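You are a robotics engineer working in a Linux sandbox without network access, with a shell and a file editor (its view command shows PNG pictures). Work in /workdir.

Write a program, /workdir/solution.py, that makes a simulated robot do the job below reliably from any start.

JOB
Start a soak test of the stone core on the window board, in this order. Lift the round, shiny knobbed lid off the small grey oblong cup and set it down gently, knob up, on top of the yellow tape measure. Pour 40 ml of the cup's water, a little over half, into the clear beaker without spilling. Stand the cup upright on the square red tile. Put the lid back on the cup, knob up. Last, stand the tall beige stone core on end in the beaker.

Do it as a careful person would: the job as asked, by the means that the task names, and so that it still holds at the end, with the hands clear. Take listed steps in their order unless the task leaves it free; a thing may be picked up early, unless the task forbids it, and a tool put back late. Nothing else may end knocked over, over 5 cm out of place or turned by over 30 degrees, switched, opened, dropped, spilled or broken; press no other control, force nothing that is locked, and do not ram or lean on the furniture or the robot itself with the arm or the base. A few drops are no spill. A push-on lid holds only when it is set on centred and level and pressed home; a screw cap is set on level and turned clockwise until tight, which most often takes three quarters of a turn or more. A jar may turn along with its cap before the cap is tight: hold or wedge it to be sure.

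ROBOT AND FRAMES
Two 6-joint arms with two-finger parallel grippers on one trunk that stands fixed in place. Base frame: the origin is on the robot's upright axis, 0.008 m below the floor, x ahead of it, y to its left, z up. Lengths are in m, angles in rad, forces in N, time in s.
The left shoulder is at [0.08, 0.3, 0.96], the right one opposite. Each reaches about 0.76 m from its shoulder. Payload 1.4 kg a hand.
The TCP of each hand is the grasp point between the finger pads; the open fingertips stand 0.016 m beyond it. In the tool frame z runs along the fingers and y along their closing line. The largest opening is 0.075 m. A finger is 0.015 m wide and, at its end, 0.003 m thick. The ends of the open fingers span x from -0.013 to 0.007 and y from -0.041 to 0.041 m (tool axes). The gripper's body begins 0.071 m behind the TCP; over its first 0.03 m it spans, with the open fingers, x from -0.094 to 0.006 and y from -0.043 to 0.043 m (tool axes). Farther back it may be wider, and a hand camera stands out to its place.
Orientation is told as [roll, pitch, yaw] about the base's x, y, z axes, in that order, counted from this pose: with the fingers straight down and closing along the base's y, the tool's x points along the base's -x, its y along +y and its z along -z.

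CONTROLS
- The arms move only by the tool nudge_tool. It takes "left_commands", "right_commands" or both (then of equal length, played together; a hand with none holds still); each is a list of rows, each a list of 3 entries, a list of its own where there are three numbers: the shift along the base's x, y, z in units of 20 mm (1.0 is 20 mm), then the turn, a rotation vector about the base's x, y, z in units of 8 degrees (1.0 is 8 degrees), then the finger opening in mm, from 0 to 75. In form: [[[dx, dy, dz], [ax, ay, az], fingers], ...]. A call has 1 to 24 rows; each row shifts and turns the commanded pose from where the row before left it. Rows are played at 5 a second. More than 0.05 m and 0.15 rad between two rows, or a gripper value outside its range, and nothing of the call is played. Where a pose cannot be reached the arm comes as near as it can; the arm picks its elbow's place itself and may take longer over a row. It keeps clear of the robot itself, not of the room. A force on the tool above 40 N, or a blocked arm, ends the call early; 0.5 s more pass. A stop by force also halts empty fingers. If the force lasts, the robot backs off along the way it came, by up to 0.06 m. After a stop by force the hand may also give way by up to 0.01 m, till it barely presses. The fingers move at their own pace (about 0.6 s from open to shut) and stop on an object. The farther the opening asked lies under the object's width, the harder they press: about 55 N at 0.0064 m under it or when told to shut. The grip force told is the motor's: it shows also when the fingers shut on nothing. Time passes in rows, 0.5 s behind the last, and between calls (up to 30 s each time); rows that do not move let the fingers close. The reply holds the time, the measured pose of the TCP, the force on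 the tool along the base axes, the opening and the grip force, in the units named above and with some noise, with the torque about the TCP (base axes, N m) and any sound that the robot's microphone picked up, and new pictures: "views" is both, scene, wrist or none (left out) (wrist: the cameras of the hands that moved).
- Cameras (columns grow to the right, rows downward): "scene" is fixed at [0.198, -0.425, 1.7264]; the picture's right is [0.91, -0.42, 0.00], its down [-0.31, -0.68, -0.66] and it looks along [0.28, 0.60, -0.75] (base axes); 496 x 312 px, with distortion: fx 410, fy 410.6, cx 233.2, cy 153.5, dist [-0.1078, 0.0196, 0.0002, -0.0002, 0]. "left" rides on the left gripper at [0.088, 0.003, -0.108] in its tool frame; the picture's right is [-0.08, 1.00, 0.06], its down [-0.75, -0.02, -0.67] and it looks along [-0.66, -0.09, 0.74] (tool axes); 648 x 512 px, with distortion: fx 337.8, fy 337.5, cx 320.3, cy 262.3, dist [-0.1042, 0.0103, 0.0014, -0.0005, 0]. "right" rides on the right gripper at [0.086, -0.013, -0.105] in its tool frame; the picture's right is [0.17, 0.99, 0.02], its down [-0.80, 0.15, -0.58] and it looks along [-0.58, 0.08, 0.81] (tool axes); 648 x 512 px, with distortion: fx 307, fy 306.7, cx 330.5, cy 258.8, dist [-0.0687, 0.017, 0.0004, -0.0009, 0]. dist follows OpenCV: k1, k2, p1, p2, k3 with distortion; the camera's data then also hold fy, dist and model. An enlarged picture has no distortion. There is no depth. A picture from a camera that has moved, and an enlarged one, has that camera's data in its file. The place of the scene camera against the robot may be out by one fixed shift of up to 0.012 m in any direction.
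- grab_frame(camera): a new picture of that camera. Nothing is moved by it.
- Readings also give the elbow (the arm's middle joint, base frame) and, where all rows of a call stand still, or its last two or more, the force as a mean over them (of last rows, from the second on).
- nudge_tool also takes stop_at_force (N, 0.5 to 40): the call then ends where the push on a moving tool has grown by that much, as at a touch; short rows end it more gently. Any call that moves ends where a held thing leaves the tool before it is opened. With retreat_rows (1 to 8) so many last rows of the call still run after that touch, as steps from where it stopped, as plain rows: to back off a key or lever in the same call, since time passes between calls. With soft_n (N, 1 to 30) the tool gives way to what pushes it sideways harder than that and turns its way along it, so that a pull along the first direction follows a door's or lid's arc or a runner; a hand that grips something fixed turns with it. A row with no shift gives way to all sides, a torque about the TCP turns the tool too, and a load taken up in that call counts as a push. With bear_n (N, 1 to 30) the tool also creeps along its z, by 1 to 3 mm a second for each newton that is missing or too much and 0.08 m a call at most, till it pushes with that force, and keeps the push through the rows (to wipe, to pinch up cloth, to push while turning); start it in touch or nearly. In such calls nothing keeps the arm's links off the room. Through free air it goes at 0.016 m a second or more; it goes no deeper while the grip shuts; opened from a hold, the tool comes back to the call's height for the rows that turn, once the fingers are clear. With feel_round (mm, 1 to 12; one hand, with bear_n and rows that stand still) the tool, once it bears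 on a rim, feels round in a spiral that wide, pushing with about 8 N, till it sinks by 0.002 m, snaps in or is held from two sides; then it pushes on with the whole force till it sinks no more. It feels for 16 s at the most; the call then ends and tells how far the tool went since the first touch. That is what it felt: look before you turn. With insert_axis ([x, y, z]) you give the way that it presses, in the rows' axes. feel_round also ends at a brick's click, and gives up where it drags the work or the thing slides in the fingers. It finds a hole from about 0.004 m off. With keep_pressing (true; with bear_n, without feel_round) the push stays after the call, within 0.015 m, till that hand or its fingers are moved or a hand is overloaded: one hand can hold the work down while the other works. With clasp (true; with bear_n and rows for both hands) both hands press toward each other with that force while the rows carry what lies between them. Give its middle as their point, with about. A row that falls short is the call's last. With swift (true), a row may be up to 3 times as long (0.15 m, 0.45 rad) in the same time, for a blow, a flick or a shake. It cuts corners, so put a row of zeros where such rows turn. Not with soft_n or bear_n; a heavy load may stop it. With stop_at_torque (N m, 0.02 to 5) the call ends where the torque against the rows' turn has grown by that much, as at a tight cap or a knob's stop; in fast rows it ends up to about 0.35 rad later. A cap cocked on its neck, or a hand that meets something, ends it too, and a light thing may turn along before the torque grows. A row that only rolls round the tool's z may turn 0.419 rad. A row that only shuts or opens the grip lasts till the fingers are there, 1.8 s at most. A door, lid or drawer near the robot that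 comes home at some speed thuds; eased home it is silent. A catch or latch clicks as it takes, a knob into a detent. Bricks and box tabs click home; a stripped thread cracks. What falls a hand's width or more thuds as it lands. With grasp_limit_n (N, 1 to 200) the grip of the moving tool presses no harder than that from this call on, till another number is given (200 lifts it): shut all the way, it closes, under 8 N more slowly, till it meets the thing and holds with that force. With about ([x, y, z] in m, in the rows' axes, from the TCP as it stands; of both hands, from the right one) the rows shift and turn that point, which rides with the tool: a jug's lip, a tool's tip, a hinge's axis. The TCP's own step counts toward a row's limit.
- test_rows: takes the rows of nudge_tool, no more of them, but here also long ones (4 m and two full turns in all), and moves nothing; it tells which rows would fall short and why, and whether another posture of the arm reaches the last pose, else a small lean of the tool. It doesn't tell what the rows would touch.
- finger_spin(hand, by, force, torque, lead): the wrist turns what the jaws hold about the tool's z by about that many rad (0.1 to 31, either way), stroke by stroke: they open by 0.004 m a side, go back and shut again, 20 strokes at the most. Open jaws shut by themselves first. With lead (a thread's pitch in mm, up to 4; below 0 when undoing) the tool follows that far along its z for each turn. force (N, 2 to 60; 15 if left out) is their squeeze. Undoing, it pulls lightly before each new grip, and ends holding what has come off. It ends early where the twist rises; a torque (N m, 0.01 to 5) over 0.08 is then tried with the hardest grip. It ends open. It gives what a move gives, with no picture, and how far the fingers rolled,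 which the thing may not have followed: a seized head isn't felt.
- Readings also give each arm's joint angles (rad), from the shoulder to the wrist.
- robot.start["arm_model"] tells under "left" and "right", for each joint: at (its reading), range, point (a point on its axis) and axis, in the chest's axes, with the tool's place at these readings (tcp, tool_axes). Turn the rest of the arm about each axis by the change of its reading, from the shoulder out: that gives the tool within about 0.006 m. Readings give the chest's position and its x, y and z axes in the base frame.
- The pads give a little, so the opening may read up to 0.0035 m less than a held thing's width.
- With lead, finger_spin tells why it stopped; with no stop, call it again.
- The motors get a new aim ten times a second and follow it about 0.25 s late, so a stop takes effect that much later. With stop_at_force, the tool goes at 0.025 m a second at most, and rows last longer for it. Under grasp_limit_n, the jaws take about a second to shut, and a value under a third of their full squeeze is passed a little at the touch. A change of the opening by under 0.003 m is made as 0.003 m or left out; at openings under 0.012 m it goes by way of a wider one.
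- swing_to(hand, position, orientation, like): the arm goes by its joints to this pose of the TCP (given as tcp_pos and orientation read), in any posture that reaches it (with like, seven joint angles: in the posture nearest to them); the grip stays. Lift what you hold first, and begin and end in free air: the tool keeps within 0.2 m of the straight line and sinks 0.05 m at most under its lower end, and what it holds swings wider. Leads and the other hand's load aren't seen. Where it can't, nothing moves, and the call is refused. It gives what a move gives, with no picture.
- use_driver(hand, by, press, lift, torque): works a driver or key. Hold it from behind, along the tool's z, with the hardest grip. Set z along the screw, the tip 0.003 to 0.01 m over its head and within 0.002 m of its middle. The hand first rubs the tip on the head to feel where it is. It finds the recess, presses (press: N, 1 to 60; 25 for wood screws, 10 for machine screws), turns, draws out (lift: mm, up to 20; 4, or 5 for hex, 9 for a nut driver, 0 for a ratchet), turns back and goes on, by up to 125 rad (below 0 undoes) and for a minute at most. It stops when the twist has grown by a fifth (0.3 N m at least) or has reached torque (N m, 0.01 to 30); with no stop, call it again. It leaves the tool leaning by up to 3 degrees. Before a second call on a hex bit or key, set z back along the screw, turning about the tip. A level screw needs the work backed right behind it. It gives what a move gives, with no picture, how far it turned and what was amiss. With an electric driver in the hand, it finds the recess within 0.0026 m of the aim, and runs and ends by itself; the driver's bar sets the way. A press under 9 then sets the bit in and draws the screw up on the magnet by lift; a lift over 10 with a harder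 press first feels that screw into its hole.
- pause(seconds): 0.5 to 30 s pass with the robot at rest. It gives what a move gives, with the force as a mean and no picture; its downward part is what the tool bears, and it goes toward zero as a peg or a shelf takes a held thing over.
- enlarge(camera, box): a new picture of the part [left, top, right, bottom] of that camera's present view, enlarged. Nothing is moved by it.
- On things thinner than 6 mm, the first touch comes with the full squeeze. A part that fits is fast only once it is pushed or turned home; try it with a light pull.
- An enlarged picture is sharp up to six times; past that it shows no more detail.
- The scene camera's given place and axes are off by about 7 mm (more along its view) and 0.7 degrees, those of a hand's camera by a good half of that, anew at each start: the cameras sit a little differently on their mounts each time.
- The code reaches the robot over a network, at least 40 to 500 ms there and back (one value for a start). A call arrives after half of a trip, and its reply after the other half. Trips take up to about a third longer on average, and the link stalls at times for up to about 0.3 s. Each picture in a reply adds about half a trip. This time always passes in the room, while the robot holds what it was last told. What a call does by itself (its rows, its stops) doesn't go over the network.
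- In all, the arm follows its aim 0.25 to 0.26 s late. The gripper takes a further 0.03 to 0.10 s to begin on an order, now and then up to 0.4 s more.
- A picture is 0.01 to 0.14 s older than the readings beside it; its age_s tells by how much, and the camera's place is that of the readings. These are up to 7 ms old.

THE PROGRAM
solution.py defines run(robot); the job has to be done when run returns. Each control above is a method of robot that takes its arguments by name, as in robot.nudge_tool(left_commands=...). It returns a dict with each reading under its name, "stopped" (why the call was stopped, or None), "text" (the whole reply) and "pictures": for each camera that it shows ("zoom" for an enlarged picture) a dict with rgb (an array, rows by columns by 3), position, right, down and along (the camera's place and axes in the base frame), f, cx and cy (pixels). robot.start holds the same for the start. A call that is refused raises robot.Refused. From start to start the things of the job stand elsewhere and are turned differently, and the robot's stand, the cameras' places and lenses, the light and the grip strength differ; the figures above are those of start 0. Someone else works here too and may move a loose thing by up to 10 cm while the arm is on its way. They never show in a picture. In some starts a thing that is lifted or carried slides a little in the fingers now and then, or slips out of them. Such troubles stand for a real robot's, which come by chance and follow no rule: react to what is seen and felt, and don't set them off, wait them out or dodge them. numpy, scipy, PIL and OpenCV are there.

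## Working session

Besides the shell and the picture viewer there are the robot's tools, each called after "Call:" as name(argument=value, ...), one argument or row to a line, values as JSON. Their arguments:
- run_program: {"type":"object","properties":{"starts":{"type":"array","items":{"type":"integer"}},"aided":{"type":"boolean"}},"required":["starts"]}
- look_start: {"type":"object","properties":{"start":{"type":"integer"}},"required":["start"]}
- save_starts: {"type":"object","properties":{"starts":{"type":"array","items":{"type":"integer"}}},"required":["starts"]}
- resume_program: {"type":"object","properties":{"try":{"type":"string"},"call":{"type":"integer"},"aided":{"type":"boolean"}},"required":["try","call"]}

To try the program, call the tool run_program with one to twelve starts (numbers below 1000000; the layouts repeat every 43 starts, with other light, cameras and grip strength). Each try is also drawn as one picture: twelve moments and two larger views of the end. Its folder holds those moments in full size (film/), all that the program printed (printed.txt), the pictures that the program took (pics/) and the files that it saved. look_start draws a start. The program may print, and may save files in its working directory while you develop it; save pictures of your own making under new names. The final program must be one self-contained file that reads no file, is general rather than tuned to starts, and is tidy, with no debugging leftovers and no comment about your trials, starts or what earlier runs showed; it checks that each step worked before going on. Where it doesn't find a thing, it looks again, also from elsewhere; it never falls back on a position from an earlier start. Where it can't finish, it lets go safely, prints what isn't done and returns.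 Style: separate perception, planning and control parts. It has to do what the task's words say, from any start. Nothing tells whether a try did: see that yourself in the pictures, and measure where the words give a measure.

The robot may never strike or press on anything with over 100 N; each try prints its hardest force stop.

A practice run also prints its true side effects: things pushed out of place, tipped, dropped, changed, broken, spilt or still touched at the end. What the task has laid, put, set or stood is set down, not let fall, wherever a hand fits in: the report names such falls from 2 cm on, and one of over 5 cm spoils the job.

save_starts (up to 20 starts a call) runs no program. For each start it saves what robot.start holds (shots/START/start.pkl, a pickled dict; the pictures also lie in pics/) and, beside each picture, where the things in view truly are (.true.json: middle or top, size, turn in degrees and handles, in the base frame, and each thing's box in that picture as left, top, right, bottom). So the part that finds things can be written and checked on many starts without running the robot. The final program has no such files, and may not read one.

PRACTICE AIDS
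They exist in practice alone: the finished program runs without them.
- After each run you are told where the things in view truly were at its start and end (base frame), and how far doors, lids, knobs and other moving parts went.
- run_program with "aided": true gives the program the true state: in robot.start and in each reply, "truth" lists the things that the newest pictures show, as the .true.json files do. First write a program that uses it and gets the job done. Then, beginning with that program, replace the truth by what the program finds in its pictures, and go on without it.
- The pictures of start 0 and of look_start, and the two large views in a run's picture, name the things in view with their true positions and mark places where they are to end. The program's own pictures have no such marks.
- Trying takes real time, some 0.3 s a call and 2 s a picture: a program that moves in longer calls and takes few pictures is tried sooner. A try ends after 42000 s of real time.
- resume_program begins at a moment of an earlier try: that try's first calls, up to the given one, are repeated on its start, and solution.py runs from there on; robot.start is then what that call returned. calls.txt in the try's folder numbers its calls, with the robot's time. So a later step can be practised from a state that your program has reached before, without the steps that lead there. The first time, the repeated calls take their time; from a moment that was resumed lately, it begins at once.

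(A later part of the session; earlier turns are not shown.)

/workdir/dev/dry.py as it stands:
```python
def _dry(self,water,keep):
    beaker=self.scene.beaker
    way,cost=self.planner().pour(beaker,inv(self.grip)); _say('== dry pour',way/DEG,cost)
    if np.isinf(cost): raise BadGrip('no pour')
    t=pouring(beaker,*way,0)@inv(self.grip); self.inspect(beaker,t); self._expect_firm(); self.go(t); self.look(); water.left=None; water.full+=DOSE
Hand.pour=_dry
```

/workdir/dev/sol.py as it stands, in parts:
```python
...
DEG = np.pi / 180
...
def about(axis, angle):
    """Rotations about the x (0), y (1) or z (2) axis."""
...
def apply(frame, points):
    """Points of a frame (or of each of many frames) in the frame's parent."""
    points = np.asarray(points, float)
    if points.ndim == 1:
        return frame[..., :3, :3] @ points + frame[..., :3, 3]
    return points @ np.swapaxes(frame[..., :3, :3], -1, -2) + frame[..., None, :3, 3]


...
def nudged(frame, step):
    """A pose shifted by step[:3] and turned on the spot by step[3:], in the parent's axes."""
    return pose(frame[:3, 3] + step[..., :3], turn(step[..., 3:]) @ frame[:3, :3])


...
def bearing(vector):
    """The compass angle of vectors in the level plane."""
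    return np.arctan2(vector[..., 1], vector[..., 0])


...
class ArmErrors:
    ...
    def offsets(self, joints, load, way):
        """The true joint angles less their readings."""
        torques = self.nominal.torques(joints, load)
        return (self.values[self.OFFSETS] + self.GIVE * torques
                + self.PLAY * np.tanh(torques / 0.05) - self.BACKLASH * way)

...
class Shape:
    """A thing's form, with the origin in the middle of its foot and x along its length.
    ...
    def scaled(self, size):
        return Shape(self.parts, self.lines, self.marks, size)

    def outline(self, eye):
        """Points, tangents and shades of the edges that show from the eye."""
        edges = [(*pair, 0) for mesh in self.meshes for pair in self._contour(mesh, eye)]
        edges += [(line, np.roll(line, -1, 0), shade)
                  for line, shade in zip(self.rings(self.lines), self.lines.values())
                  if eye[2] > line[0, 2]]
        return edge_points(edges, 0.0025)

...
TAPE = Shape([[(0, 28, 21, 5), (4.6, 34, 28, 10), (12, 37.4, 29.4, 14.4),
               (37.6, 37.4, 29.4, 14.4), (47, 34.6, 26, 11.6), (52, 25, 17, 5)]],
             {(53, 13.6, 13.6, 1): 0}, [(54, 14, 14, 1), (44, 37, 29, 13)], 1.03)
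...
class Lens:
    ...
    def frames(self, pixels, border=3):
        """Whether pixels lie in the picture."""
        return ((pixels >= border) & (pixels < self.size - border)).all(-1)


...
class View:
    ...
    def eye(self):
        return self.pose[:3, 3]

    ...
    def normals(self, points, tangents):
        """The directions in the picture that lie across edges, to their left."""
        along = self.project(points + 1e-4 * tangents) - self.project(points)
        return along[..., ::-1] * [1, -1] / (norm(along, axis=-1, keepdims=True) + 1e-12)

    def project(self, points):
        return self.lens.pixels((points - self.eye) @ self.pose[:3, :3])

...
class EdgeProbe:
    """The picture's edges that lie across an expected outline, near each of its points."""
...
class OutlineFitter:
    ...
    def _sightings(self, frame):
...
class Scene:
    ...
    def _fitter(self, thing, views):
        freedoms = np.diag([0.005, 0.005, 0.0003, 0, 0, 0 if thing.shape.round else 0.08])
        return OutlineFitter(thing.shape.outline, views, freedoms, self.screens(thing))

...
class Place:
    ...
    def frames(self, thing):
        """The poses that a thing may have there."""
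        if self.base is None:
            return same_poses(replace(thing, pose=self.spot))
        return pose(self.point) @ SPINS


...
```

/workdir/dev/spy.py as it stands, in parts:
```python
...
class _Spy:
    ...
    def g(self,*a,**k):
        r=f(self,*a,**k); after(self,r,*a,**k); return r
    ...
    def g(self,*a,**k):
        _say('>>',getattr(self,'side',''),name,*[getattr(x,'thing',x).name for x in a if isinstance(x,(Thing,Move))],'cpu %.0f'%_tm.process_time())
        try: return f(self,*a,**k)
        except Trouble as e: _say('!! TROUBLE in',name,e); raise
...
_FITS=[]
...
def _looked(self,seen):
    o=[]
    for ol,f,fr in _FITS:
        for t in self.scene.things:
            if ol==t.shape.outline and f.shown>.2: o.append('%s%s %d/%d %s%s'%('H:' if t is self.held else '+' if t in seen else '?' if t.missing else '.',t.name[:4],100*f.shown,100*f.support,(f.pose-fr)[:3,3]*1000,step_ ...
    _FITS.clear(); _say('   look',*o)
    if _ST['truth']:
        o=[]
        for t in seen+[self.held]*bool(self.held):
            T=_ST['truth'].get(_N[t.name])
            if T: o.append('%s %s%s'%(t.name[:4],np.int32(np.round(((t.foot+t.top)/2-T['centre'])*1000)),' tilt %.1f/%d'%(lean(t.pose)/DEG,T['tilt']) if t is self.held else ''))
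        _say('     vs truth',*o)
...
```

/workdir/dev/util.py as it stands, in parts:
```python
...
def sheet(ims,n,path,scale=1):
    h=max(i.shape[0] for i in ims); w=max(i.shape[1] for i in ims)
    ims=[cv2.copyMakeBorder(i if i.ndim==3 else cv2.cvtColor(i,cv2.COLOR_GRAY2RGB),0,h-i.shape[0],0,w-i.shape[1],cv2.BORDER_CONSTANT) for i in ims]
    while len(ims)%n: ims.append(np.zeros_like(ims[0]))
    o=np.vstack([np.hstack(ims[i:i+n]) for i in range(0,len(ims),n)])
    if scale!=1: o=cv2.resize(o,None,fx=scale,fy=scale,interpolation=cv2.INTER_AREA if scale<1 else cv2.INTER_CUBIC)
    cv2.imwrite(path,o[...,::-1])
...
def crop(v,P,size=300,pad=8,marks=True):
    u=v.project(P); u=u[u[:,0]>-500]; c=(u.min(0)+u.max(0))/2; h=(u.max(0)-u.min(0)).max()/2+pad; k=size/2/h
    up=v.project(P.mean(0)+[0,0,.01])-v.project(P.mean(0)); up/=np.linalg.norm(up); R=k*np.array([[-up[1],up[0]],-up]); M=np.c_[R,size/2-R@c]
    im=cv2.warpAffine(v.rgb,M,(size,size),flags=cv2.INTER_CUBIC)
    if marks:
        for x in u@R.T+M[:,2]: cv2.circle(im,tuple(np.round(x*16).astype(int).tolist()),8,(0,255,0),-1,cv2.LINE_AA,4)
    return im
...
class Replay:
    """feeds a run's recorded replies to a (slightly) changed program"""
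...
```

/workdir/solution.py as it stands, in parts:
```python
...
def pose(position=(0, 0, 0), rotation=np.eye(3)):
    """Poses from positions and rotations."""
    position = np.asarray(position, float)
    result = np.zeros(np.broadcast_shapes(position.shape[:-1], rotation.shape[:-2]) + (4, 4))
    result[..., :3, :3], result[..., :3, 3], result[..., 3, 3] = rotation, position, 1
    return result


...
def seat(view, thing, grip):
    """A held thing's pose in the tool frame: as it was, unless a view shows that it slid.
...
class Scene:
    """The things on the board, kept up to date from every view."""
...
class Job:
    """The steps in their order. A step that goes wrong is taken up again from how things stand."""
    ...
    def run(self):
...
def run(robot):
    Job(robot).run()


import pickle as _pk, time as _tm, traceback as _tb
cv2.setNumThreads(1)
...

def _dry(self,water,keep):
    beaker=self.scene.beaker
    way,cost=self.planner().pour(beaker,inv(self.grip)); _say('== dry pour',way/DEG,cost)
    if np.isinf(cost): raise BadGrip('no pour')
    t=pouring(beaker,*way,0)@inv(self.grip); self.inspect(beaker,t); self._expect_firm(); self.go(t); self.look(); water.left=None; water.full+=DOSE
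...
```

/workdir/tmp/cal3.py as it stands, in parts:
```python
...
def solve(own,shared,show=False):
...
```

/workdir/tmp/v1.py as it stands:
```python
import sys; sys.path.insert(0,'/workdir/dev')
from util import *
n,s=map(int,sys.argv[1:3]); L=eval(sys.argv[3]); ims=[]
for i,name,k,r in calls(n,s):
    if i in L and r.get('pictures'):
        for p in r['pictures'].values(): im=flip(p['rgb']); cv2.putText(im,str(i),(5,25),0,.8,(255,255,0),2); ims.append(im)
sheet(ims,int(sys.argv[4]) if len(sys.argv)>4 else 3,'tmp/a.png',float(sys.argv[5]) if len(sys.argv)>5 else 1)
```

```bash
cd /workdir; sed -n '12,64p' runs/016_start6/trace.txt | cut -c1-230
```

```text
[18 32s] >> left take lid cpu 9
[19 45s]    mv l 13 at [549 -42 993] err [-0.3  0.2  3.1] [ 0.2 -0.1  0.2] open 32.9
[20 45s]      align False [0. 0. 0.] [0. 0. 0.]
[20 45s]    look +lid 100/69 [-0.5  0.5  1.4] +cup 64/85 [-2.8  1.5  1.6] +tape 36/74 [-3.1  0.8 -0.1] +core 55/93 [-3.   1.9  0.9]
[20 45s]      vs truth lid [16  3 -2] cup [14  3 -2] tape [13  4 -3] core [18  2 -2]
[21 49s]    mv l 9 at [602 -72 960] err [-0.2 -0.8  5.4] [-0.3 -0.   0.3] open 32.9
[22 49s]      align False [0. 0. 0.] [0. 0. 0.]
[22 49s]    look +lid 100/67 [-1.3  0.2  1.8] +cup 57/77 [ 0.3 -0.6  1.5] +core 35/89 [-5.5  3.6  0.4]
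[22 49s]      vs truth lid [15  3 -1] cup [15  3 -2] core [18  2 -2]
[23 50s]    mv l 1 at [601 -73 959] err [ 0.4 -0.3  2.9] [ 0.  -0.3 -0.1] open 32.9
[24 51s]    mv l 1 at [601 -73 959] err [-0.7  0.1 -1.2] [ 0.2  0.1 -0.1] open 32.9
[25 53s]    mv l 1 at [601 -73 959] err [-1.  -0.3 -0.9] [ 0.1  0.  -0.2] open 19.5
[26 54s]    mv l 1 at [601 -73 959] err [-0.  -0.1 -1.2] [ 0.   0.  -0.2] open 19.5
[27 56s]    mv l 5 at [601 -73 984] err [ 1.6 -0.8 -2.9] [ 0.  -0.  -0.2] open 19.5
[28 56s]      align False [0. 0. 0.] [0. 0. 0.]
[28 56s]    look H:lid 97/60 [-0.5 -0.1  0. ][-1.2 -0.8 -1.4] H:lid 100/6 [ 0.1  0.7 -2.9][-0.4 -7.6  1.6] H:lid 100/24 [-0.3 -0.6  0.7][ 1.1 -2.8  3.1] H:lid 100/29 [-2.7  0.8  2.9][-0.5 -5.6  1.7] H:lid 100/18 [-1.7 -1.2  5.1][ 
[28 56s]      vs truth cup [14  3 -2] lid [16  3 -2] tilt 0.3/0
[29 58s]    mv l 3 at [601 -73 992] err [ 1.  -0.6 -4.2] [ 0.  -0.  -0.2] open 19.5
[30 58s]      align False [0. 0. 0.] [0. 0. 0.]
[30 58s]    look H:lid 98/63 [-1.1  0.2  1.1][-0.5 -0.8 -0.9] H:lid 97/62 [  7.3   0.2 -13.4][ 1.  -0.9  0.1] H:lid 100/28 [ 0.8  0.2 -0.5][ 0.4 -1.1  0.4] H:lid 100/24 [ 1.5 -1.1 -3.3][ 1.  -4.8  0.3] H:lid 100/19 [-1.  -0.3  2.1
[30 58s]      vs truth cup [15  3 -2] lid [15  3 -2] tilt 0.2/0
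[30 58s] >> left put cpu 11
[30 58s] >> left inspect tape measure cpu 11
[31 63s]    mv l 11 at [549 105 972] err [ 2.2 -1.4 -0.4] [ 0.  -0.  -0.1] open 19.5
[32 63s]      align True [ 1.  -0.1 -0.3] [ 0.1 -0.   0.1]
[32 63s]    look H:lid 98/40 [-3.5 -0.6  3.6][ 0.4 -3.5 -0.5] H:lid 100/14 [-4.8 -1.5 13. ][-0.4 -2.9 -1.1] H:lid 100/12 [ 3.7 -0.6 -1.5][ 0.3  7.  -1. ] H:lid 100/25 [ 7.8 -1.7 -7.5][1.5 6.5 0.8] H:lid 100/30 [ 5.7 -0.2 -1. ][-0.
[32 63s]      vs truth cup [16  5 -2] tape [13  3 -3] core [18  2 -2] beak [12  6 -2] lid [14  3 -3] tilt 0.3/0
[33 66s]    mv l 6 at [600  61 961] err [ 1.6 -0.   6. ] [-0.3 -0.7 -0.2] open 19.5
[34 68s]    mv l 4 at [600  61 943] err [ 0.6 -0.   4.9] [-0.1 -0.4  0.2] open 19.5
[35 68s]      align False [0. 0. 0.] [0. 0. 0.]
[35 68s]    look H:lid 98/64 [ 0.2 -0.1 -0.9][ 0.2 -1.  -0.6] H:lid 100/14 [ 0.6  1.2 -6.4][-0.5 -2.   0.7] H:lid 100/13 [-1.5  0.2  0.3][-0.7  5.3  1.1] H:lid 100/22 [-3.9  0.9  3.9][-0.3 -8.3  1.2] H:lid 100/17 [-2.8  2.7  0.8][
[35 68s]      vs truth cup [14  4 -2] core [17  2 -3] beak [12  6 -2] lid [15  4 -3] tilt 0.5/1
[35 68s] !! TROUBLE in put the tape measure isn't where it was
[35 68s] >> left back_off cpu 13
[36 72s]    mv l 7 at [600  61 993] err [ 1.1 -0.2 -3.4] [0.1 0.  0.1] open 19.4
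[37 74s]    mv l 3 at [585  68 997] err [ 1.4 -0.3 -0.4] [-0.2 -0.1 -0. ] open 19.4
[38 74s]      align False [0. 0. 0.] [0. 0. 0.]
[38 74s]    look H:lid 98/51 [-0.3  0.2  0.2][ 0.1 -0.8 -0.3] H:lid 96/44 [-3.8 -0.6 -8.3][-0.2 -0.8  0. ] H:lid 98/45 [ -5.1   0.3 -18.8][ 0.8 -4.7  0.2] H:lid 100/12 [10.2 -0.5 -5.6][ 0.2  3.2 -1. ] H:lid 100/12 [11.6 -0.4 -5.9]
[38 74s]      vs truth cup [16  2 -3] core [17  3 -3] beak [12  6 -2] lid [15  4 -2] tilt 0.2/0
[39 78s]    mv l 6 at [540  85 965] err [ 1.2 -0.8 -1. ] [ 0.3  0.2 -0.3] open 19.4
[40 78s]    look H:lid 98/66 [ 0.5 -0.5 -1.1][ 0.4 -0.3 -0.7] H:lid 98/68 [ 1.6 -0.6 -1.9][ 0.5  3.3 -0.8] H:lid 95/38 [ 0.1  0.6 -0.3][ 1.1  2.4 -1.6] H:lid 98/58 [ 4.7 -0.6 -6.5][ 0.5  3.1 -0.8] H:lid 100/7 [-2.4 -0.2  9.3][ 0.2
[40 78s]      vs truth cup [17  2 -2] core [17  2 -3] beak [13  5 -3] lid [15  4 -2] tilt 0.3/0
[41 82s]    mv l 10 at [ 551  114 1005] err [ 1.4 -1.2  3.4] [-0.3 -0.5  0. ] open 19.4
[42 82s]    look H:lid 96/55 [ 2.3  0.2 -0.7][0.4 7.2 1.4] H:lid 96/50 [-6.8  0.4 10. ][-0.4  1.4 -0.2] H:lid 97/40 [  8.9   0.1 -16.1][-0.2  6.2 -1.7] H:lid 97/35 [-0.9  1.  -6.2][ 0.3 -2.9 -0.7] H:lid 96/53 [-5.5 -0.2  6.9][0.9 
[42 82s]      vs truth cup [16  3 -2] tape [12  7 -3] core [17  2 -4] beak [13  5 -3] lid [17  2 -5] tilt 6.8/1
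[42 82s] >> left put cpu 18
[42 82s] >> left inspect tape measure cpu 18
[43 86s]    mv l 5 at [549 108 972] err [ 1.4 -0.9  4.9] [-0.1 -0.5  0.1] open 19.4
[44 86s]    look H:lid 96/52 [ 0.7 -0.2 -1.4][ 0.1 -0.1  0.3] H:lid 100/8 [-0.4  0.4 -1.5][-0.2  1.5  0.1] H:lid 100/13 [ 0.6 -0.5 11.3][ 0.1 -3.  -0.1] H:lid 100/18 [-0.9 -1.5 14.2][ 0.7 -2.3  0.1] H:lid 100/20 [ 2.9 -0.6  4.8][-
[44 86s]      vs truth cup [15  3 -2] tape [ 8 10 -2] core [17  2 -4] beak [13  5 -3] lid [16  2 -5] tilt 6.9/1
[45 91s]    mv l 8 at [592  67 962] err [ 1.9 -0.6  5.7] [-0.3 -0.5 -0.2] open 19.4
[46 92s]    mv l 4 at [592  67 944] err [ 1.1 -1.4  5.8] [-0.3 -0.6  0. ] open 19.4
[47 92s]      align False [0. 0. 0.] [0. 0. 0.]
```

```bash
cd /workdir && python3 - <<'E'
s=open('dev/spy.py').read()
s=s.replace("    for ol,f,fr in _FITS:\n","    H=[x for x in _FITS if self.held and x[0]==self.held.shape.outline]\n    if len(H)>1: b=max(H,key=lambda x:x[1].merit); _FITS[:len(H)]=[H[0]]+[(b[0],b[1],H[0][2])]*(b is not H[0])\n    for ol,f,fr in _FITS:\n")
open('dev/spy.py','w').write(s)
E
grep "  look" runs/016_start6/trace.txt | sed -E 's/H:lid [0-9\/]+ \[[^]]*\]\[[^]]*\] ?//g' | cut -c1-200 | sed -n '4,16p'; python3 tmp/v1.py 16 6 "[32,35,42,44]" 2 1.2
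```

```text
[30 58s]    look +cup 77/69 [0.8 0.  1.3] .core 23/0 [-3.   1.7 -0. ]
[32 63s]    look +cup 72/63 [-0.   4.3  1.3] +tape 100/54 [-0.  -0.2 -1. ] +core 32/67 [-3.3  4.2 -0.1] +beak 64/66 [-2.1  0.9  1.5]
[35 68s]    look +cup 100/85 [-2.1 -0.6  0.6] ?tape 89/39 [-0.8  1.6 -1.6] +core 69/91 [-2.   1.5 -0.4] +beak 41/76 [-0.2 -0.7  0.7]
[38 74s]    look +cup 100/75 [ 2.3 -2.9  0.6] +core 72/86 [-0.9  1.7 -0.2] +beak 40/89 [ 2.5 -0.5  0.9]
[40 78s]    look +cup 100/74 [ 2.5 -1.6  0.7] +core 51/98 [-1.4  0.7 -0.1] +beak 100/63 [ 0.8 -1.1  1. ]
[42 82s]    look +cup 100/69 [-1.8  2.7  0.6] +core 59/64 [-0.2  0.6 -0.5] +beak 51/89 [0.3 0.7 1.3]
[44 86s]    look +cup 95/71 [-1.5  2.6  0.9] +tape 100/45 [-3.3  1.9 -0.2] +core 37/72 [-2.2  2.4 -0.2] +beak 69/71 [0.  0.  1.2]
[47 92s]    look +cup 64/94 [ 1.4 -2.1 -0. ] ?tape 85/41 [ 2.4 -6.8 -1.5] +core 43/95 [-1.9  1.4 -0.1] +beak 53/87 [ 0.2 -0.4  1. ]
[50 99s]    look +cup 70/94 [ 4.8 -4.5 -0.2] +core 56/98 [-0.2  0.4  0.1] +beak 73/90 [-0.5  0.1  1.6]
[52 102s]    look +cup 100/71 [-2.6  3.7  1.1] +core 76/87 [-2.6  4.9 -0.2] +beak 64/90 [0.7 0.5 1.6]
[54 106s]    look +cup 93/79 [ 0.4 -6.  -2.3] +tape 100/58 [-1.9  1.8 -0.9] +core 41/81 [-0.1 -1.3 -0.2] +beak 61/88 [-0.1 -0.3  0.9]
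[57 112s]    look +cup 65/95 [ 6.  -2.   0.1] ?tape 90/42 [ 8.8 -6.1 -1.9] +core 43/93 [-1.4  0.2  0. ] +beak 52/83 [-0.6  0.2  0.8]
[60 118s]    look +cup 48/91 [ 0.6 -0.  -0.7] +core 56/97 [-1.7 -0.1 -0.4] +beak 73/76 [-0.6 -0.8  0.9]
```

View /workdir/tmp/a.png

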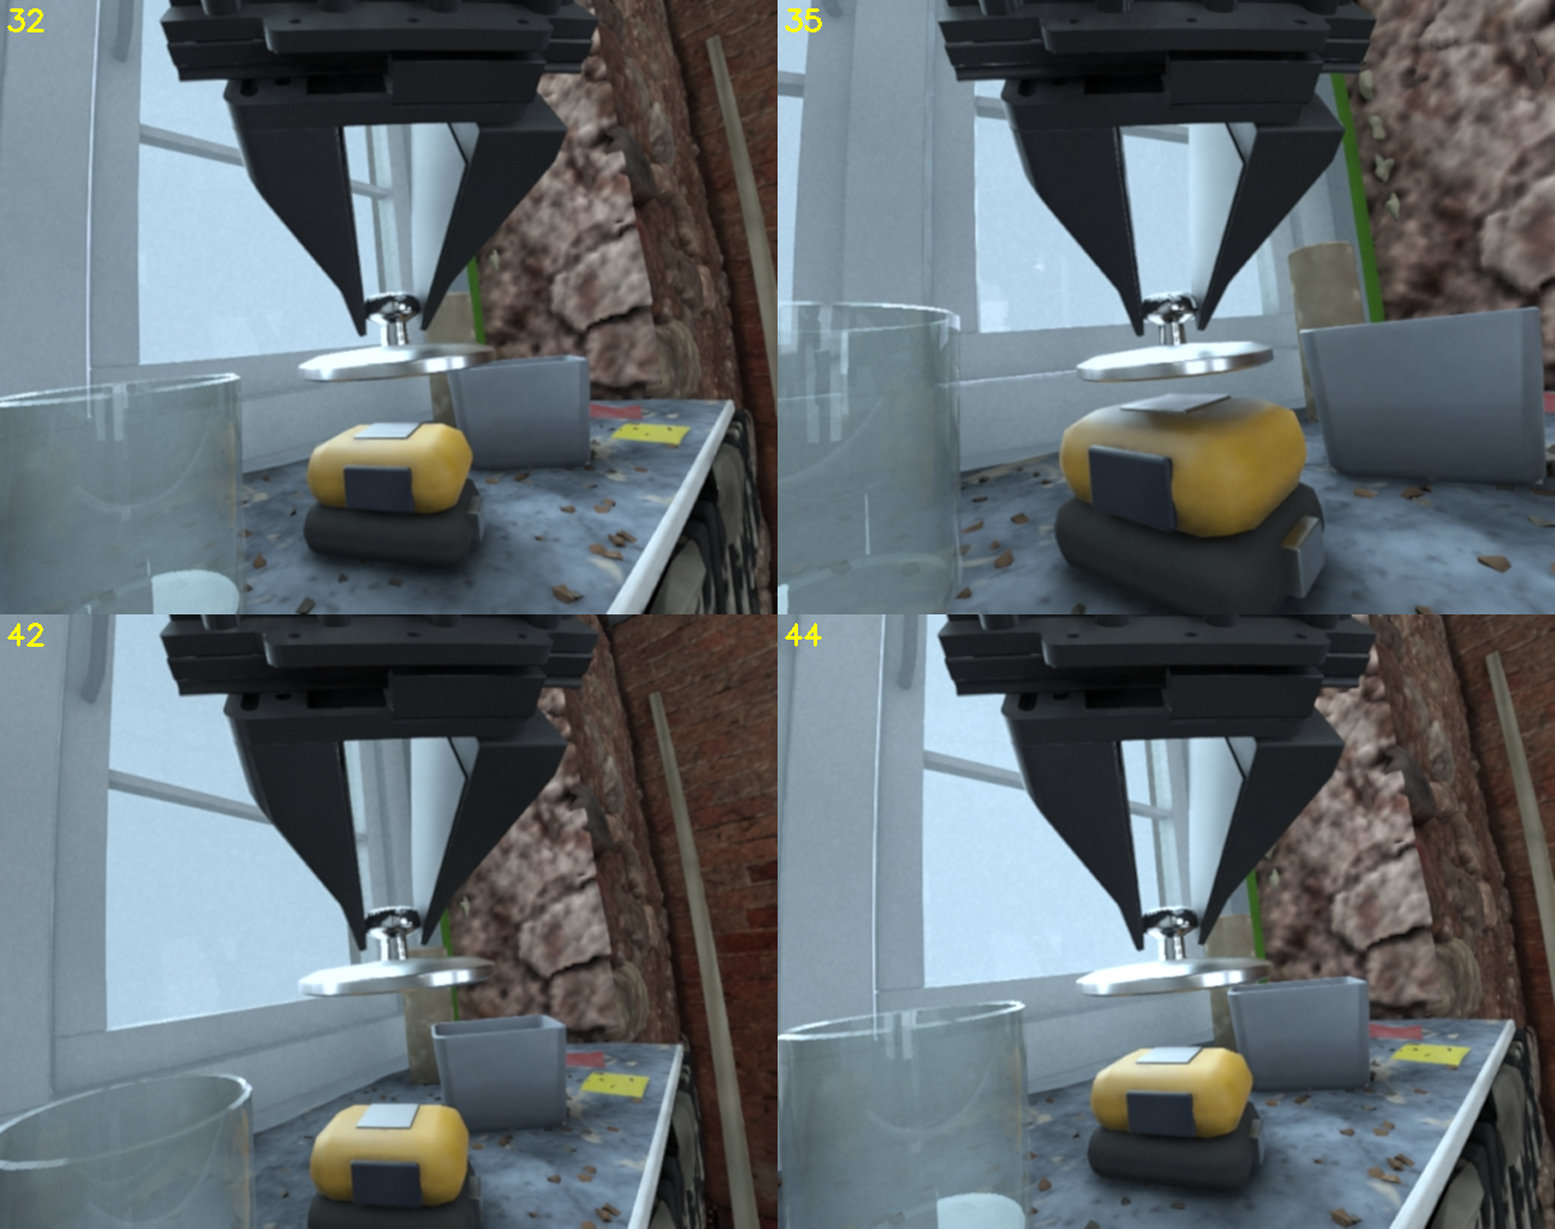

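```bash
cd /workdir && cat tmp/s1.py tmp/shape.py | cut -c1-260; ls -la tmp/*.pkl | awk '{print $5,$9}' | grep -v "board\|sv_\|found" ; df -h /workdir | tail -1
```

```text
"""dump seat() samples and check() samples from replays"""
import sys; sys.path.insert(0,'/workdir/dev')
from util import *; import sol; from sol import *
from copy import deepcopy
n=int(sys.argv[1])
exec(open('dev/dry.py').read(),sol.__dict__); sol._say=lambda *a:None; sol.print=lambda *a:None
st=sol.seat; up=Scene.update
for s in eval(sys.argv[2]):
    out=[]; ups=[]
    def seat_(v,t,g):
        r=st(v,t,g); w=copy(v); w.__dict__.pop('tones',None); out.append((R.n,deepcopy(w),t.name,g,r)); return r
    def update(self,v,held=None):
        before={t.name:(t.pose.copy(),t.missing) for t in self.things}; r=up(self,v,held); w=copy(v); w.__dict__.pop('tones',None)
        ups.append((R.n,deepcopy(w),held and held.name,before,deepcopy(R.truth))); return r
    sol.seat=seat_; Scene.update=update; R=Replay(n,s); J=Job(R)
    try: J.run()
    except (StopIteration,AssertionError) as e: print('ended',repr(e))
    print(s,R.n,len(out)); pickle.dump(out,open(f'tmp/seat{n}_{s}.pkl','wb')); pickle.dump((J.scene.board,J.scene.tape.shape.size,ups),open(f'tmp/ups{n}_{s}.pkl','wb'))
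import sys; sys.path.insert(0,'/workdir/dev')
from util import *; from sol import *
from scipy.optimize import least_squares
np.set_printoptions(precision=2,suppress=True,linewidth=200)
LG={n:runlog(n) for n in (3,4,5,6)}; d=start(0); LK={s:Linkage(d,s) for s in('left','right')}
def view(n,i):
    p=list(LG[n][i]['pictures'].values())[0]; return View(p,SceneErrors())
def guess(v,frame,X,U):
    "U in flipped picture coordinates"
    U=v.lens.size-1-np.array(U,float)
    r=least_squares(lambda x:np.r_[(v.project(apply(nudged(frame,x),np.array(X)/1000))-U).ravel(),x[3:]*30],np.zeros(6)); return nudged(frame,r.x)
def small(n,i,k):
    p=dict(list(LG[n][i]['pictures'].values())[0]); p['rgb']=cv2.resize(p['rgb'],None,fx=1/k,fy=1/k,interpolation=cv2.INTER_AREA)
    for q in('f','fy','cx','cy'):
        if q in p: p[q]=p[q]/k
    return View(p,SceneErrors())
from scipy.spatial import cKDTree
def fitshape(make,x,items,its=6,width=2,tilt=None):
    x=np.array(x,float); n=len(x)
    for it in range(its):
        E=[]
        for v,T in items:
            p,t=make(x).outline(apply(inv(T),v.eye)); pr=EdgeProbe(v,v.tones(.7),apply(T,p),t@T[:3,:3].T,8)
            w=pr.weights*np.exp(-.5*(pr.offsets/width)**2); j=w.argmax(1); i=np.arange(len(j)); ok=(w[i,j]>.15)&v.lens.frames(pr.pixels)
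            E.append((pr.pixels+pr.offsets[i,j][:,None]*pr.normals)[ok])
        def res(y):
            r=[y[:n]*.3]
            for k,(v,T) in enumerate(items):
                T=nudged(T,y[n+6*k:n+6*k+6]*[1e-3,1e-3,1e-3,.01,.01,.01]); p,t=make(x+y[:n]).outline(apply(inv(T),v.eye)); P=apply(T,p); u=v.project(P); N=v.normals(P,t@T[:3,:3].T)
                j=cKDTree(u).query(E[k])[1]; r.append(((E[k]-u[j])*N[j]).sum(1))
                if tilt and tilt[k]: r.append(T[:2,2]/tilt[k])
            return np.concatenate(r)
        y=np.zeros(n+6*len(items))
        for _ in range(2):
            r=res(y); J=np.array([np.clip((res(y+d)-res(y-d))/.02,-8,8) for d in np.eye(len(y))*.01]).T; w=1/(1+(r/.5)**2); w[(abs(J)>=8).any(1)]=0
            y-=np.linalg.solve(J.T@(J*w[:,None])+.01*np.eye(len(y)),J.T@(w*r))
        x=x+y[:n]
        for k,I in enumerate(items): I[1]=nudged(I[1],y[n+6*k:n+6*k+6]*[1e-3,1e-3,1e-3,.01,.01,.01])
        print(x,np.median(abs(r)),[len(e) for e in E],np.array([lean(T)/DEG for v,T in items]))
    return x,[flip(dots(v,apply(T,make(x).outline(apply(inv(T),v.eye))[0]))) for v,T in items]
194000 tmp/J.pkl
269300 tmp/R.pkl
278 tmp/T615.pkl
4282 tmp/allposes11.pkl
4282 tmp/allposes29.pkl
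4282 tmp/allposes6.pkl
223789 tmp/links.pkl
16842 tmp/poses11.pkl
16839 tmp/poses29.pkl
16847 tmp/poses6.pkl
5478217 tmp/right8.pkl
13047 tmp/route.pkl
1483881 tmp/scene0.pkl
1483881 tmp/scene11.pkl
1483881 tmp/scene13.pkl
1483881 tmp/scene19.pkl
1483881 tmp/scene2.pkl
1483881 tmp/scene23.pkl
1483881 tmp/scene27.pkl
1483881 tmp/scene29.pkl
1483881 tmp/scene31.pkl
1483881 tmp/scene6.pkl
24893555 tmp/seat.pkl
21990149 tmp/seat12_13.pkl
17992050 tmp/seat12_23.pkl
20990814 tmp/seat12_5.pkl
50483 tmp/track.pkl
1482 tmp/true0.pkl
1482 tmp/true11.pkl
1482 tmp/true13.pkl
1482 tmp/true19.pkl
1482 tmp/true2.pkl
1482 tmp/true23.pkl
1482 tmp/true27.pkl
1482 tmp/true29.pkl
1482 tmp/true31.pkl
1482 tmp/true6.pkl
49587083 tmp/ups12_13.pkl
48564259 tmp/ups12_23.pkl
43563803 tmp/ups12_5.pkl
/dev/vda        252G  5.0G   77G   7% /
```

```bash
cd /workdir && cat > tmp/s1.py <<'E'
"""dump seat() and update() samples by replaying runs with their own code: tmp/ups{n}_{s}.pkl"""
import sys,types,importlib; sys.path.insert(0,'/workdir/dev')
from util import *
from copy import deepcopy,copy
cv2.setNumThreads(1)
n=int(sys.argv[1])
for s in eval(sys.argv[2]):
    src=open(f'runs/{n:03d}_start{s}/solution.py').read(); sol=types.ModuleType('sol'); sys.modules['sol']=sol
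    exec(src.split('import pickle as _pk')[0],sol.__dict__)
    if 'def _dry' in src: exec('def _dry'+src.split('def _dry')[1],sol.__dict__)
    sol._say=lambda *a:None; sol.print=lambda *a:None
    st=sol.seat; up=sol.Scene.update; ups=[]; G=[None]
    def seat_(v,t,g):
        r=st(v,t,g); G[0]=(g,r); return r
    def update(self,v,held=None):
        state=lambda:{t.name:(t.pose.copy(),t.missing) for t in self.things}
        before=state(); r=up(self,v,held); w=copy(v); w.__dict__.pop('tones',None)
        ups.append(dict(n=R.n,view=deepcopy(w),held=held and held.name,grip=held and G[0],before=before,after=state(),truth=deepcopy(R.truth))); return r
    sol.seat=seat_; sol.Scene.update=update; R=Replay(n,s); J=sol.Job(R)
    try: J.run()
    except (StopIteration,AssertionError) as e: print('ended',repr(e))
    print(s,R.n,len(ups)); pickle.dump((J.scene.board,J.scene.tape.shape.size,ups),open(f'tmp/ups{n}_{s}.pkl','wb'))
E
rm tmp/ups12_* tmp/seat*; export OMP_NUM_THREADS=1; (python3 tmp/s1.py 16 "[9,29,5,27,6,11,32]" &  (python3 tmp/s1.py 14 "[3,17,26,2,8]"; python3 tmp/s1.py 16 "[12]"; python3 tmp/s1.py 12 "[13,23]"); wait) 2>&1 | tail -20
```

```text
3 147 40
17 158 40
26 165 46
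2 133 38
8 166 45
12 129 35
9 139 35
29 146 36
5 154 40
27 122 35
6 108 31
11 162 41
32 164 41
13 172 48
23 187 47
```

```bash
cd /workdir && cat >> dev/util.py <<'E'
def samples(pat='*'):
    "yields (run name, Scene as after the look, sample)"
    import glob,sol
    for f in sorted(glob.glob(f'/workdir/tmp/ups{pat}.pkl')):
        B,size,ups=pickle.load(open(f,'rb'))
        for u in ups:
            S=sol.Scene(B); S.tape.shape=sol.TAPE.scaled(size)
            for t in S.things: t.pose,t.missing=u['after'][t.name]
            yield f[16:-4],S,u
TN={'lid':'plug','cup':'gauging cup','tape measure':'tape measure','core':'stone core','beaker':'test beaker','tile':'lifted quarry tile'}
E
cat > tmp/h1.py <<'E'
import sys; sys.path.insert(0,'/workdir/dev')
from util import *; from sol import *
L=[]
for name,S,u in samples():
    v=u['view']; t=S.tape; T=u['truth'].get('tape measure')
    sg=list(S._fitter(t,[v])._sightings(t.pose))
    if not sg or sg[0][2]<.8 or not T: continue
    P=pose(t.foot,about(2,T['yaw']*DEG)); e=apply(inv(P),v.eye)
    if name=='16_6' and u['n']>42: continue
    if norm(e)<.26: L.append((bearing(e)/DEG,np.degrees(np.arctan2(e[2]-.027,norm(e[:2]))),norm(e),name,u['n'],v,P,t.shape.size,T['size']))
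L.sort(key=lambda x:x[0]); pickle.dump(L,open('tmp/tapes.pkl','wb')); ims=[]
for a,el,d,name,n,v,P,sz,ts in L:
    im=crop(v,apply(P,TAPE.scaled(sz).outline(apply(inv(P),v.eye))[0]),300,12); cv2.putText(im,'%s %d az%d el%d'%(name,n,a,el),(3,15),0,.5,(255,255,0),1); ims.append(im)
print(len(L),{x[3]:(round(x[7],3),x[8]) for x in L}); sheet(ims[::max(1,len(ims)//20)][:24],6,'tmp/a.png')
E
python3 tmp/h1.py
```

```text
24 {'16_27': (np.float64(1.06), [0.084, 0.065, 0.055]), '16_32': (np.float64(1.045), [0.08, 0.062, 0.053]), '12_23': (np.float64(1.045), [0.082, 0.063, 0.054]), '14_2': (np.float64(1.015), [0.079, 0.062, 0.052]), '16_12': (np.float64(1.045), [0.081, 0.063, 0.054]), '16_6': (np.float64(1.06), [0.08, 0.062, 0.053]), '16_5': (np.float64(1.03), [0.081, 0.063, 0.053]), '14_17': (np.float64(1.03), [0.081, 0.063, 0.053]), '12_13': (np.float64(1.0), [0.079, 0.061, 0.052]), '16_29': (np.float64(1.045), [0.082, 0.064, 0.054]), '16_11': (np.float64(1.03), [0.083, 0.064, 0.054]), '14_3': (np.float64(1.06), [0.082, 0.064, 0.054]), '16_9': (np.float64(1.075), [0.084, 0.065, 0.055]), '14_26': (np.float64(1.06), [0.082, 0.064, 0.054])}
```

View /workdir/tmp/a.png

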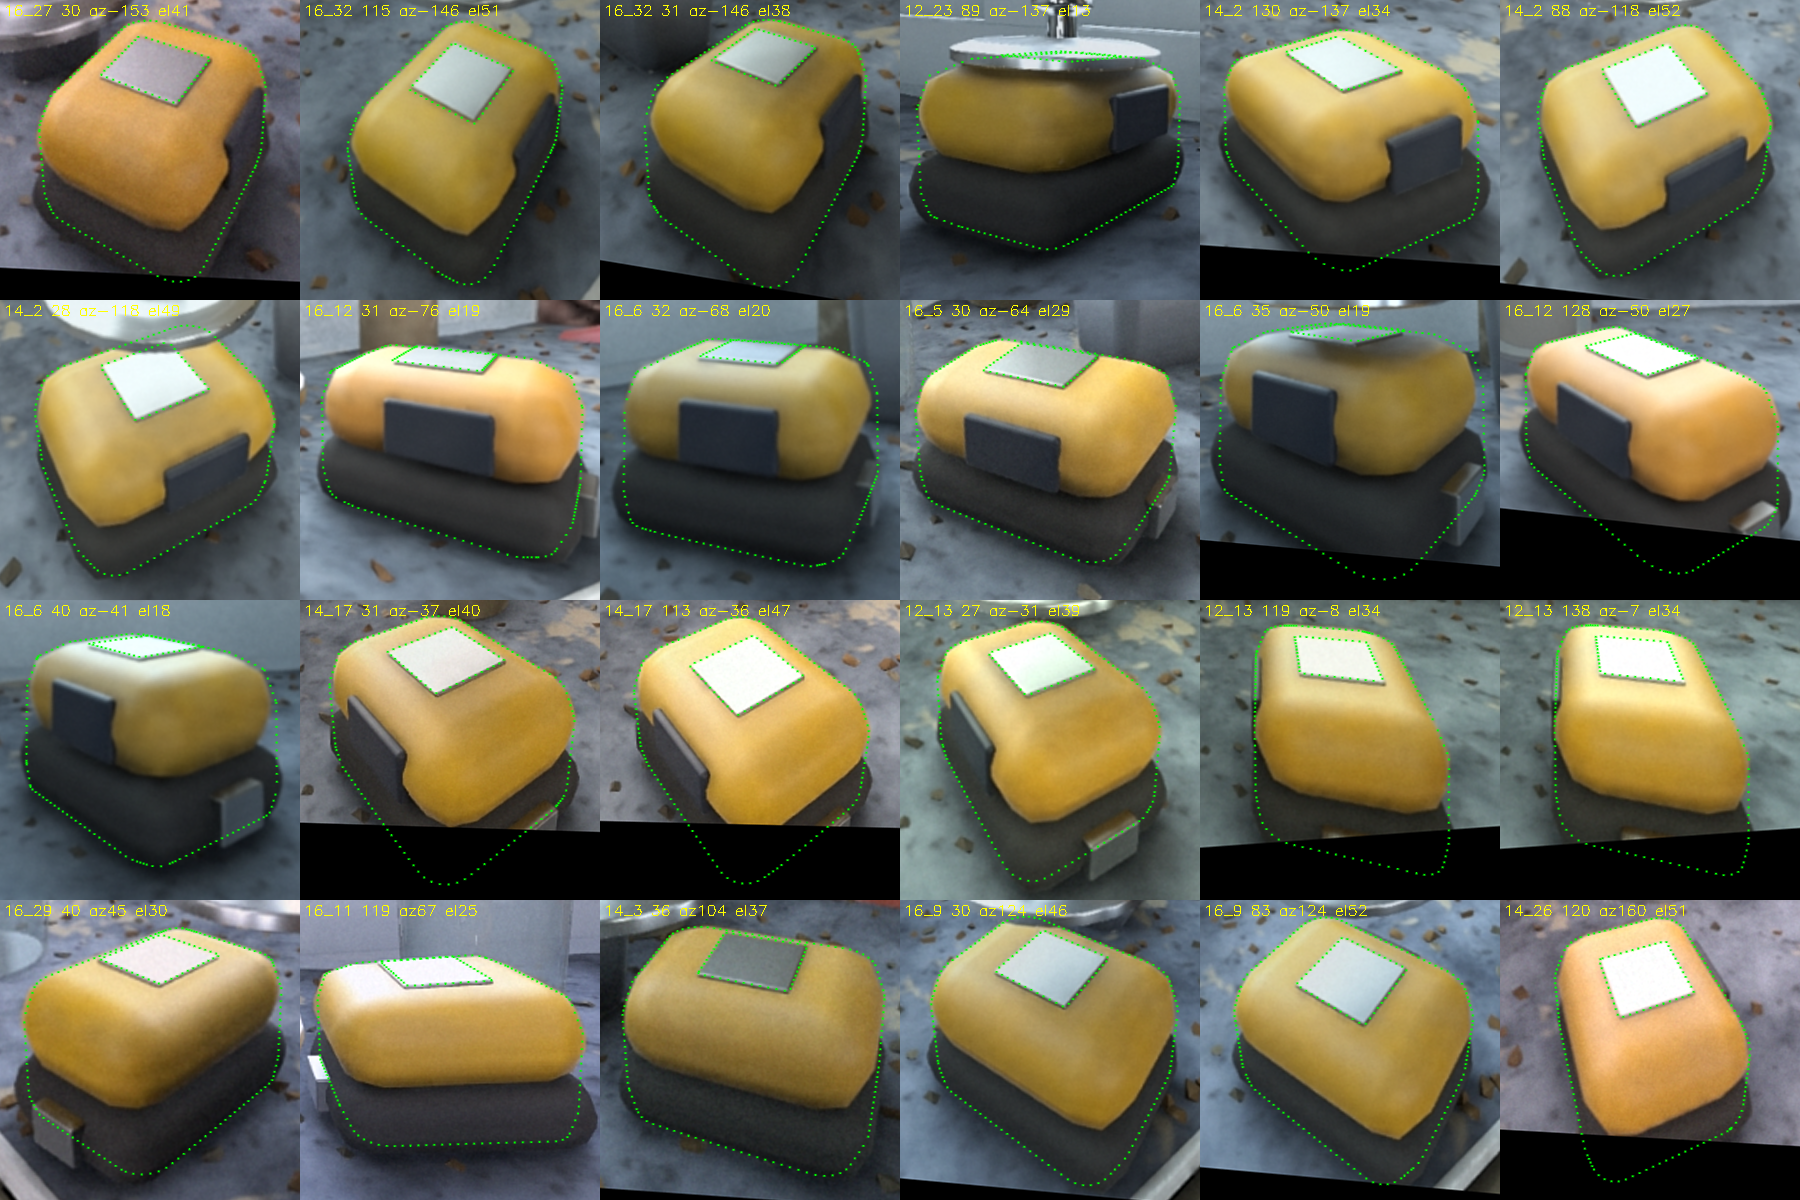

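```bash
cd /workdir && cat > tmp/h2.py <<'E'
import sys; sys.path.insert(0,'/workdir/dev')
from util import *; from sol import *
from scipy.spatial import cKDTree
np.set_printoptions(precision=1,suppress=True,linewidth=200)
L=[x for x in pickle.load(open('tmp/tapes.pkl','rb')) if (x[3],x[4]) not in (('12_23',89),)]
items=[[x[5],x[6],(x[8][0]/.079+x[8][1]/.0613+x[8][2]/.052)/3] for x in L]
def make(x,k):
    zc,h1,h2,h3,a1,a2,a3,d,r1,r2,r3,zp,ap,lo=x
    R=[(h1,a1,a1-d,r1),(h2,a2,a2-d,r2),(h3,a3,a3-d,r3)]
    return Shape([[(zc-h-lo*(h==h3),a,b,r) for h,a,b,r in R[::-1]]+[(zc+h,a,b,r) for h,a,b,r in R]],{(zp,ap,ap,1):0},[(1,1,1,1)],k)
def fitshape(make,x,items,its=8,width=3):
    x=np.array(x,float); n=len(x); SC=np.array([1e-3,1e-3,1e-3,0,0,.01])
    for it in range(its):
        E=[]
        for v,T,k in items:
            p,t,sh=make(x,k).outline(apply(inv(T),v.eye)); pr=EdgeProbe(v,(apply(T,p),t@T[:3,:3].T,sh),10)
            w=pr.weights*np.exp(-.5*(pr.offsets/(6 if it<3 else 2))**2); j=w.argmax(1); i=np.arange(len(j)); ok=(w[i,j]>.25)&v.lens.frames(pr.pixels)
            E.append((pr.pixels+pr.offsets[i,j][:,None]*pr.normals)[ok])
        def res1(xx,y,k):
            v,T,sz=items[k]; T=nudged(T,np.r_[y[:3],0,0,y[3]]*SC); p,t,_=make(xx,sz).outline(apply(inv(T),v.eye)); P=apply(T,p); u=v.project(P); N=v.normals(P,t@T[:3,:3].T)
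            j=cKDTree(u).query(E[k])[1]; return ((E[k]-u[j])*N[j]).sum(1)
        m=len(items); H=np.diag(np.r_[[.5]*n,[3,3,8,3]*m]); g=np.zeros(n+4*m); rs=[]
        if it==0: Y=np.zeros((m,4))
        g[n:]=(Y*[3,3,8,3]).ravel()
        for k in range(m):
            r=res1(x,Y[k],k); J=np.array([(res1(x+d[:n],Y[k]+d[n:],k)-res1(x-d[:n],Y[k]-d[n:],k))/.02 for d in np.eye(n+4)*.01]).T
            w=1/(1+(r/.8)**2); w[(abs(J)>=8).any(1)]=0; idx=np.r_[:n,n+4*k:n+4*k+4]; H[np.ix_(idx,idx)]+=J.T@(J*w[:,None]); g[idx]+=J.T@(w*r); rs.append(r)
        y=-np.linalg.solve(H,g); x=x+y[:n]; Y+=y[n:].reshape(m,4); print(x,'%.2f'%np.median(abs(np.concatenate(rs))),sum(map(len,E)),Y.mean(0),Y.std(0))
    return x,[crop(v,apply(nudged(T,np.r_[y[:3],0,0,y[3]]*SC),make(x,k).outline(apply(inv(T),v.eye))[0]),300,12) for (v,T,k),y in zip(items,Y)]
x,ims=fitshape(make,[37,1.5,10,14.5,38,34.5,25,8.5,14,11,4,53,13.6,0],items); sheet(ims[::2],6,'tmp/a.png'); print(np.array(make(x,1).parts))
E
python3 tmp/h2.py
```

```text
[37.1  1.6 10.3 14.7 38.1 34.7 25.7  8.6 15.2 11.7  4.6 53.4 13.7  0.1] 1.10 3489 [ 0.  0.  0. -0.] [0.3 0.3 0.3 0.3]
[37.1  1.8 10.5 15.  38.  34.7 25.8  8.7 15.3 11.9  4.4 53.5 13.7  0.2] 0.62 3494 [ 0.  0. -0.  0.] [0.4 0.4 0.4 0.3]
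[37.   1.8 10.7 15.2 38.  34.8 26.1  8.8 15.4 12.   4.7 53.6 13.7  0.1] 0.50 3497 [ 0. -0. -0.  0.] [0.4 0.5 0.4 0.3]
[37.   2.1 10.8 15.4 38.  34.7 26.1  8.8 15.6 12.   4.8 53.6 13.7  0.1] 0.36 3248 [ 0. -0. -0.  0.] [0.4 0.5 0.4 0.3]
[36.9  2.2 10.9 15.5 38.  34.7 26.1  8.8 15.7 12.1  4.7 53.6 13.7  0.1] 0.34 3242 [ 0.1 -0.1 -0.  -0. ] [0.4 0.4 0.5 0.4]
[36.9  2.3 11.  15.6 38.  34.6 26.   8.8 15.8 12.1  4.7 53.6 13.7 -0. ] 0.33 3234 [ 0. -0. -0. -0.] [0.4 0.4 0.5 0.4]
[36.8  2.4 11.1 15.7 38.  34.6 26.   8.9 15.8 12.2  4.7 53.6 13.7 -0.1] 0.32 3270 [ 0. -0. -0. -0.] [0.4 0.5 0.5 0.4]
[36.8  2.5 11.2 15.7 38.  34.6 26.   8.9 15.9 12.2  4.7 53.6 13.7 -0.1] 0.31 3268 [ 0. -0. -0. -0.] [0.4 0.5 0.5 0.4]
[[[21.2 26.  17.1  4.7]
  [25.6 34.6 25.7 12.2]
  [34.3 38.  29.1 15.9]
  [39.3 38.  29.1 15.9]
  [48.  34.6 25.7 12.2]
  [52.5 26.  17.1  4.7]]]
```

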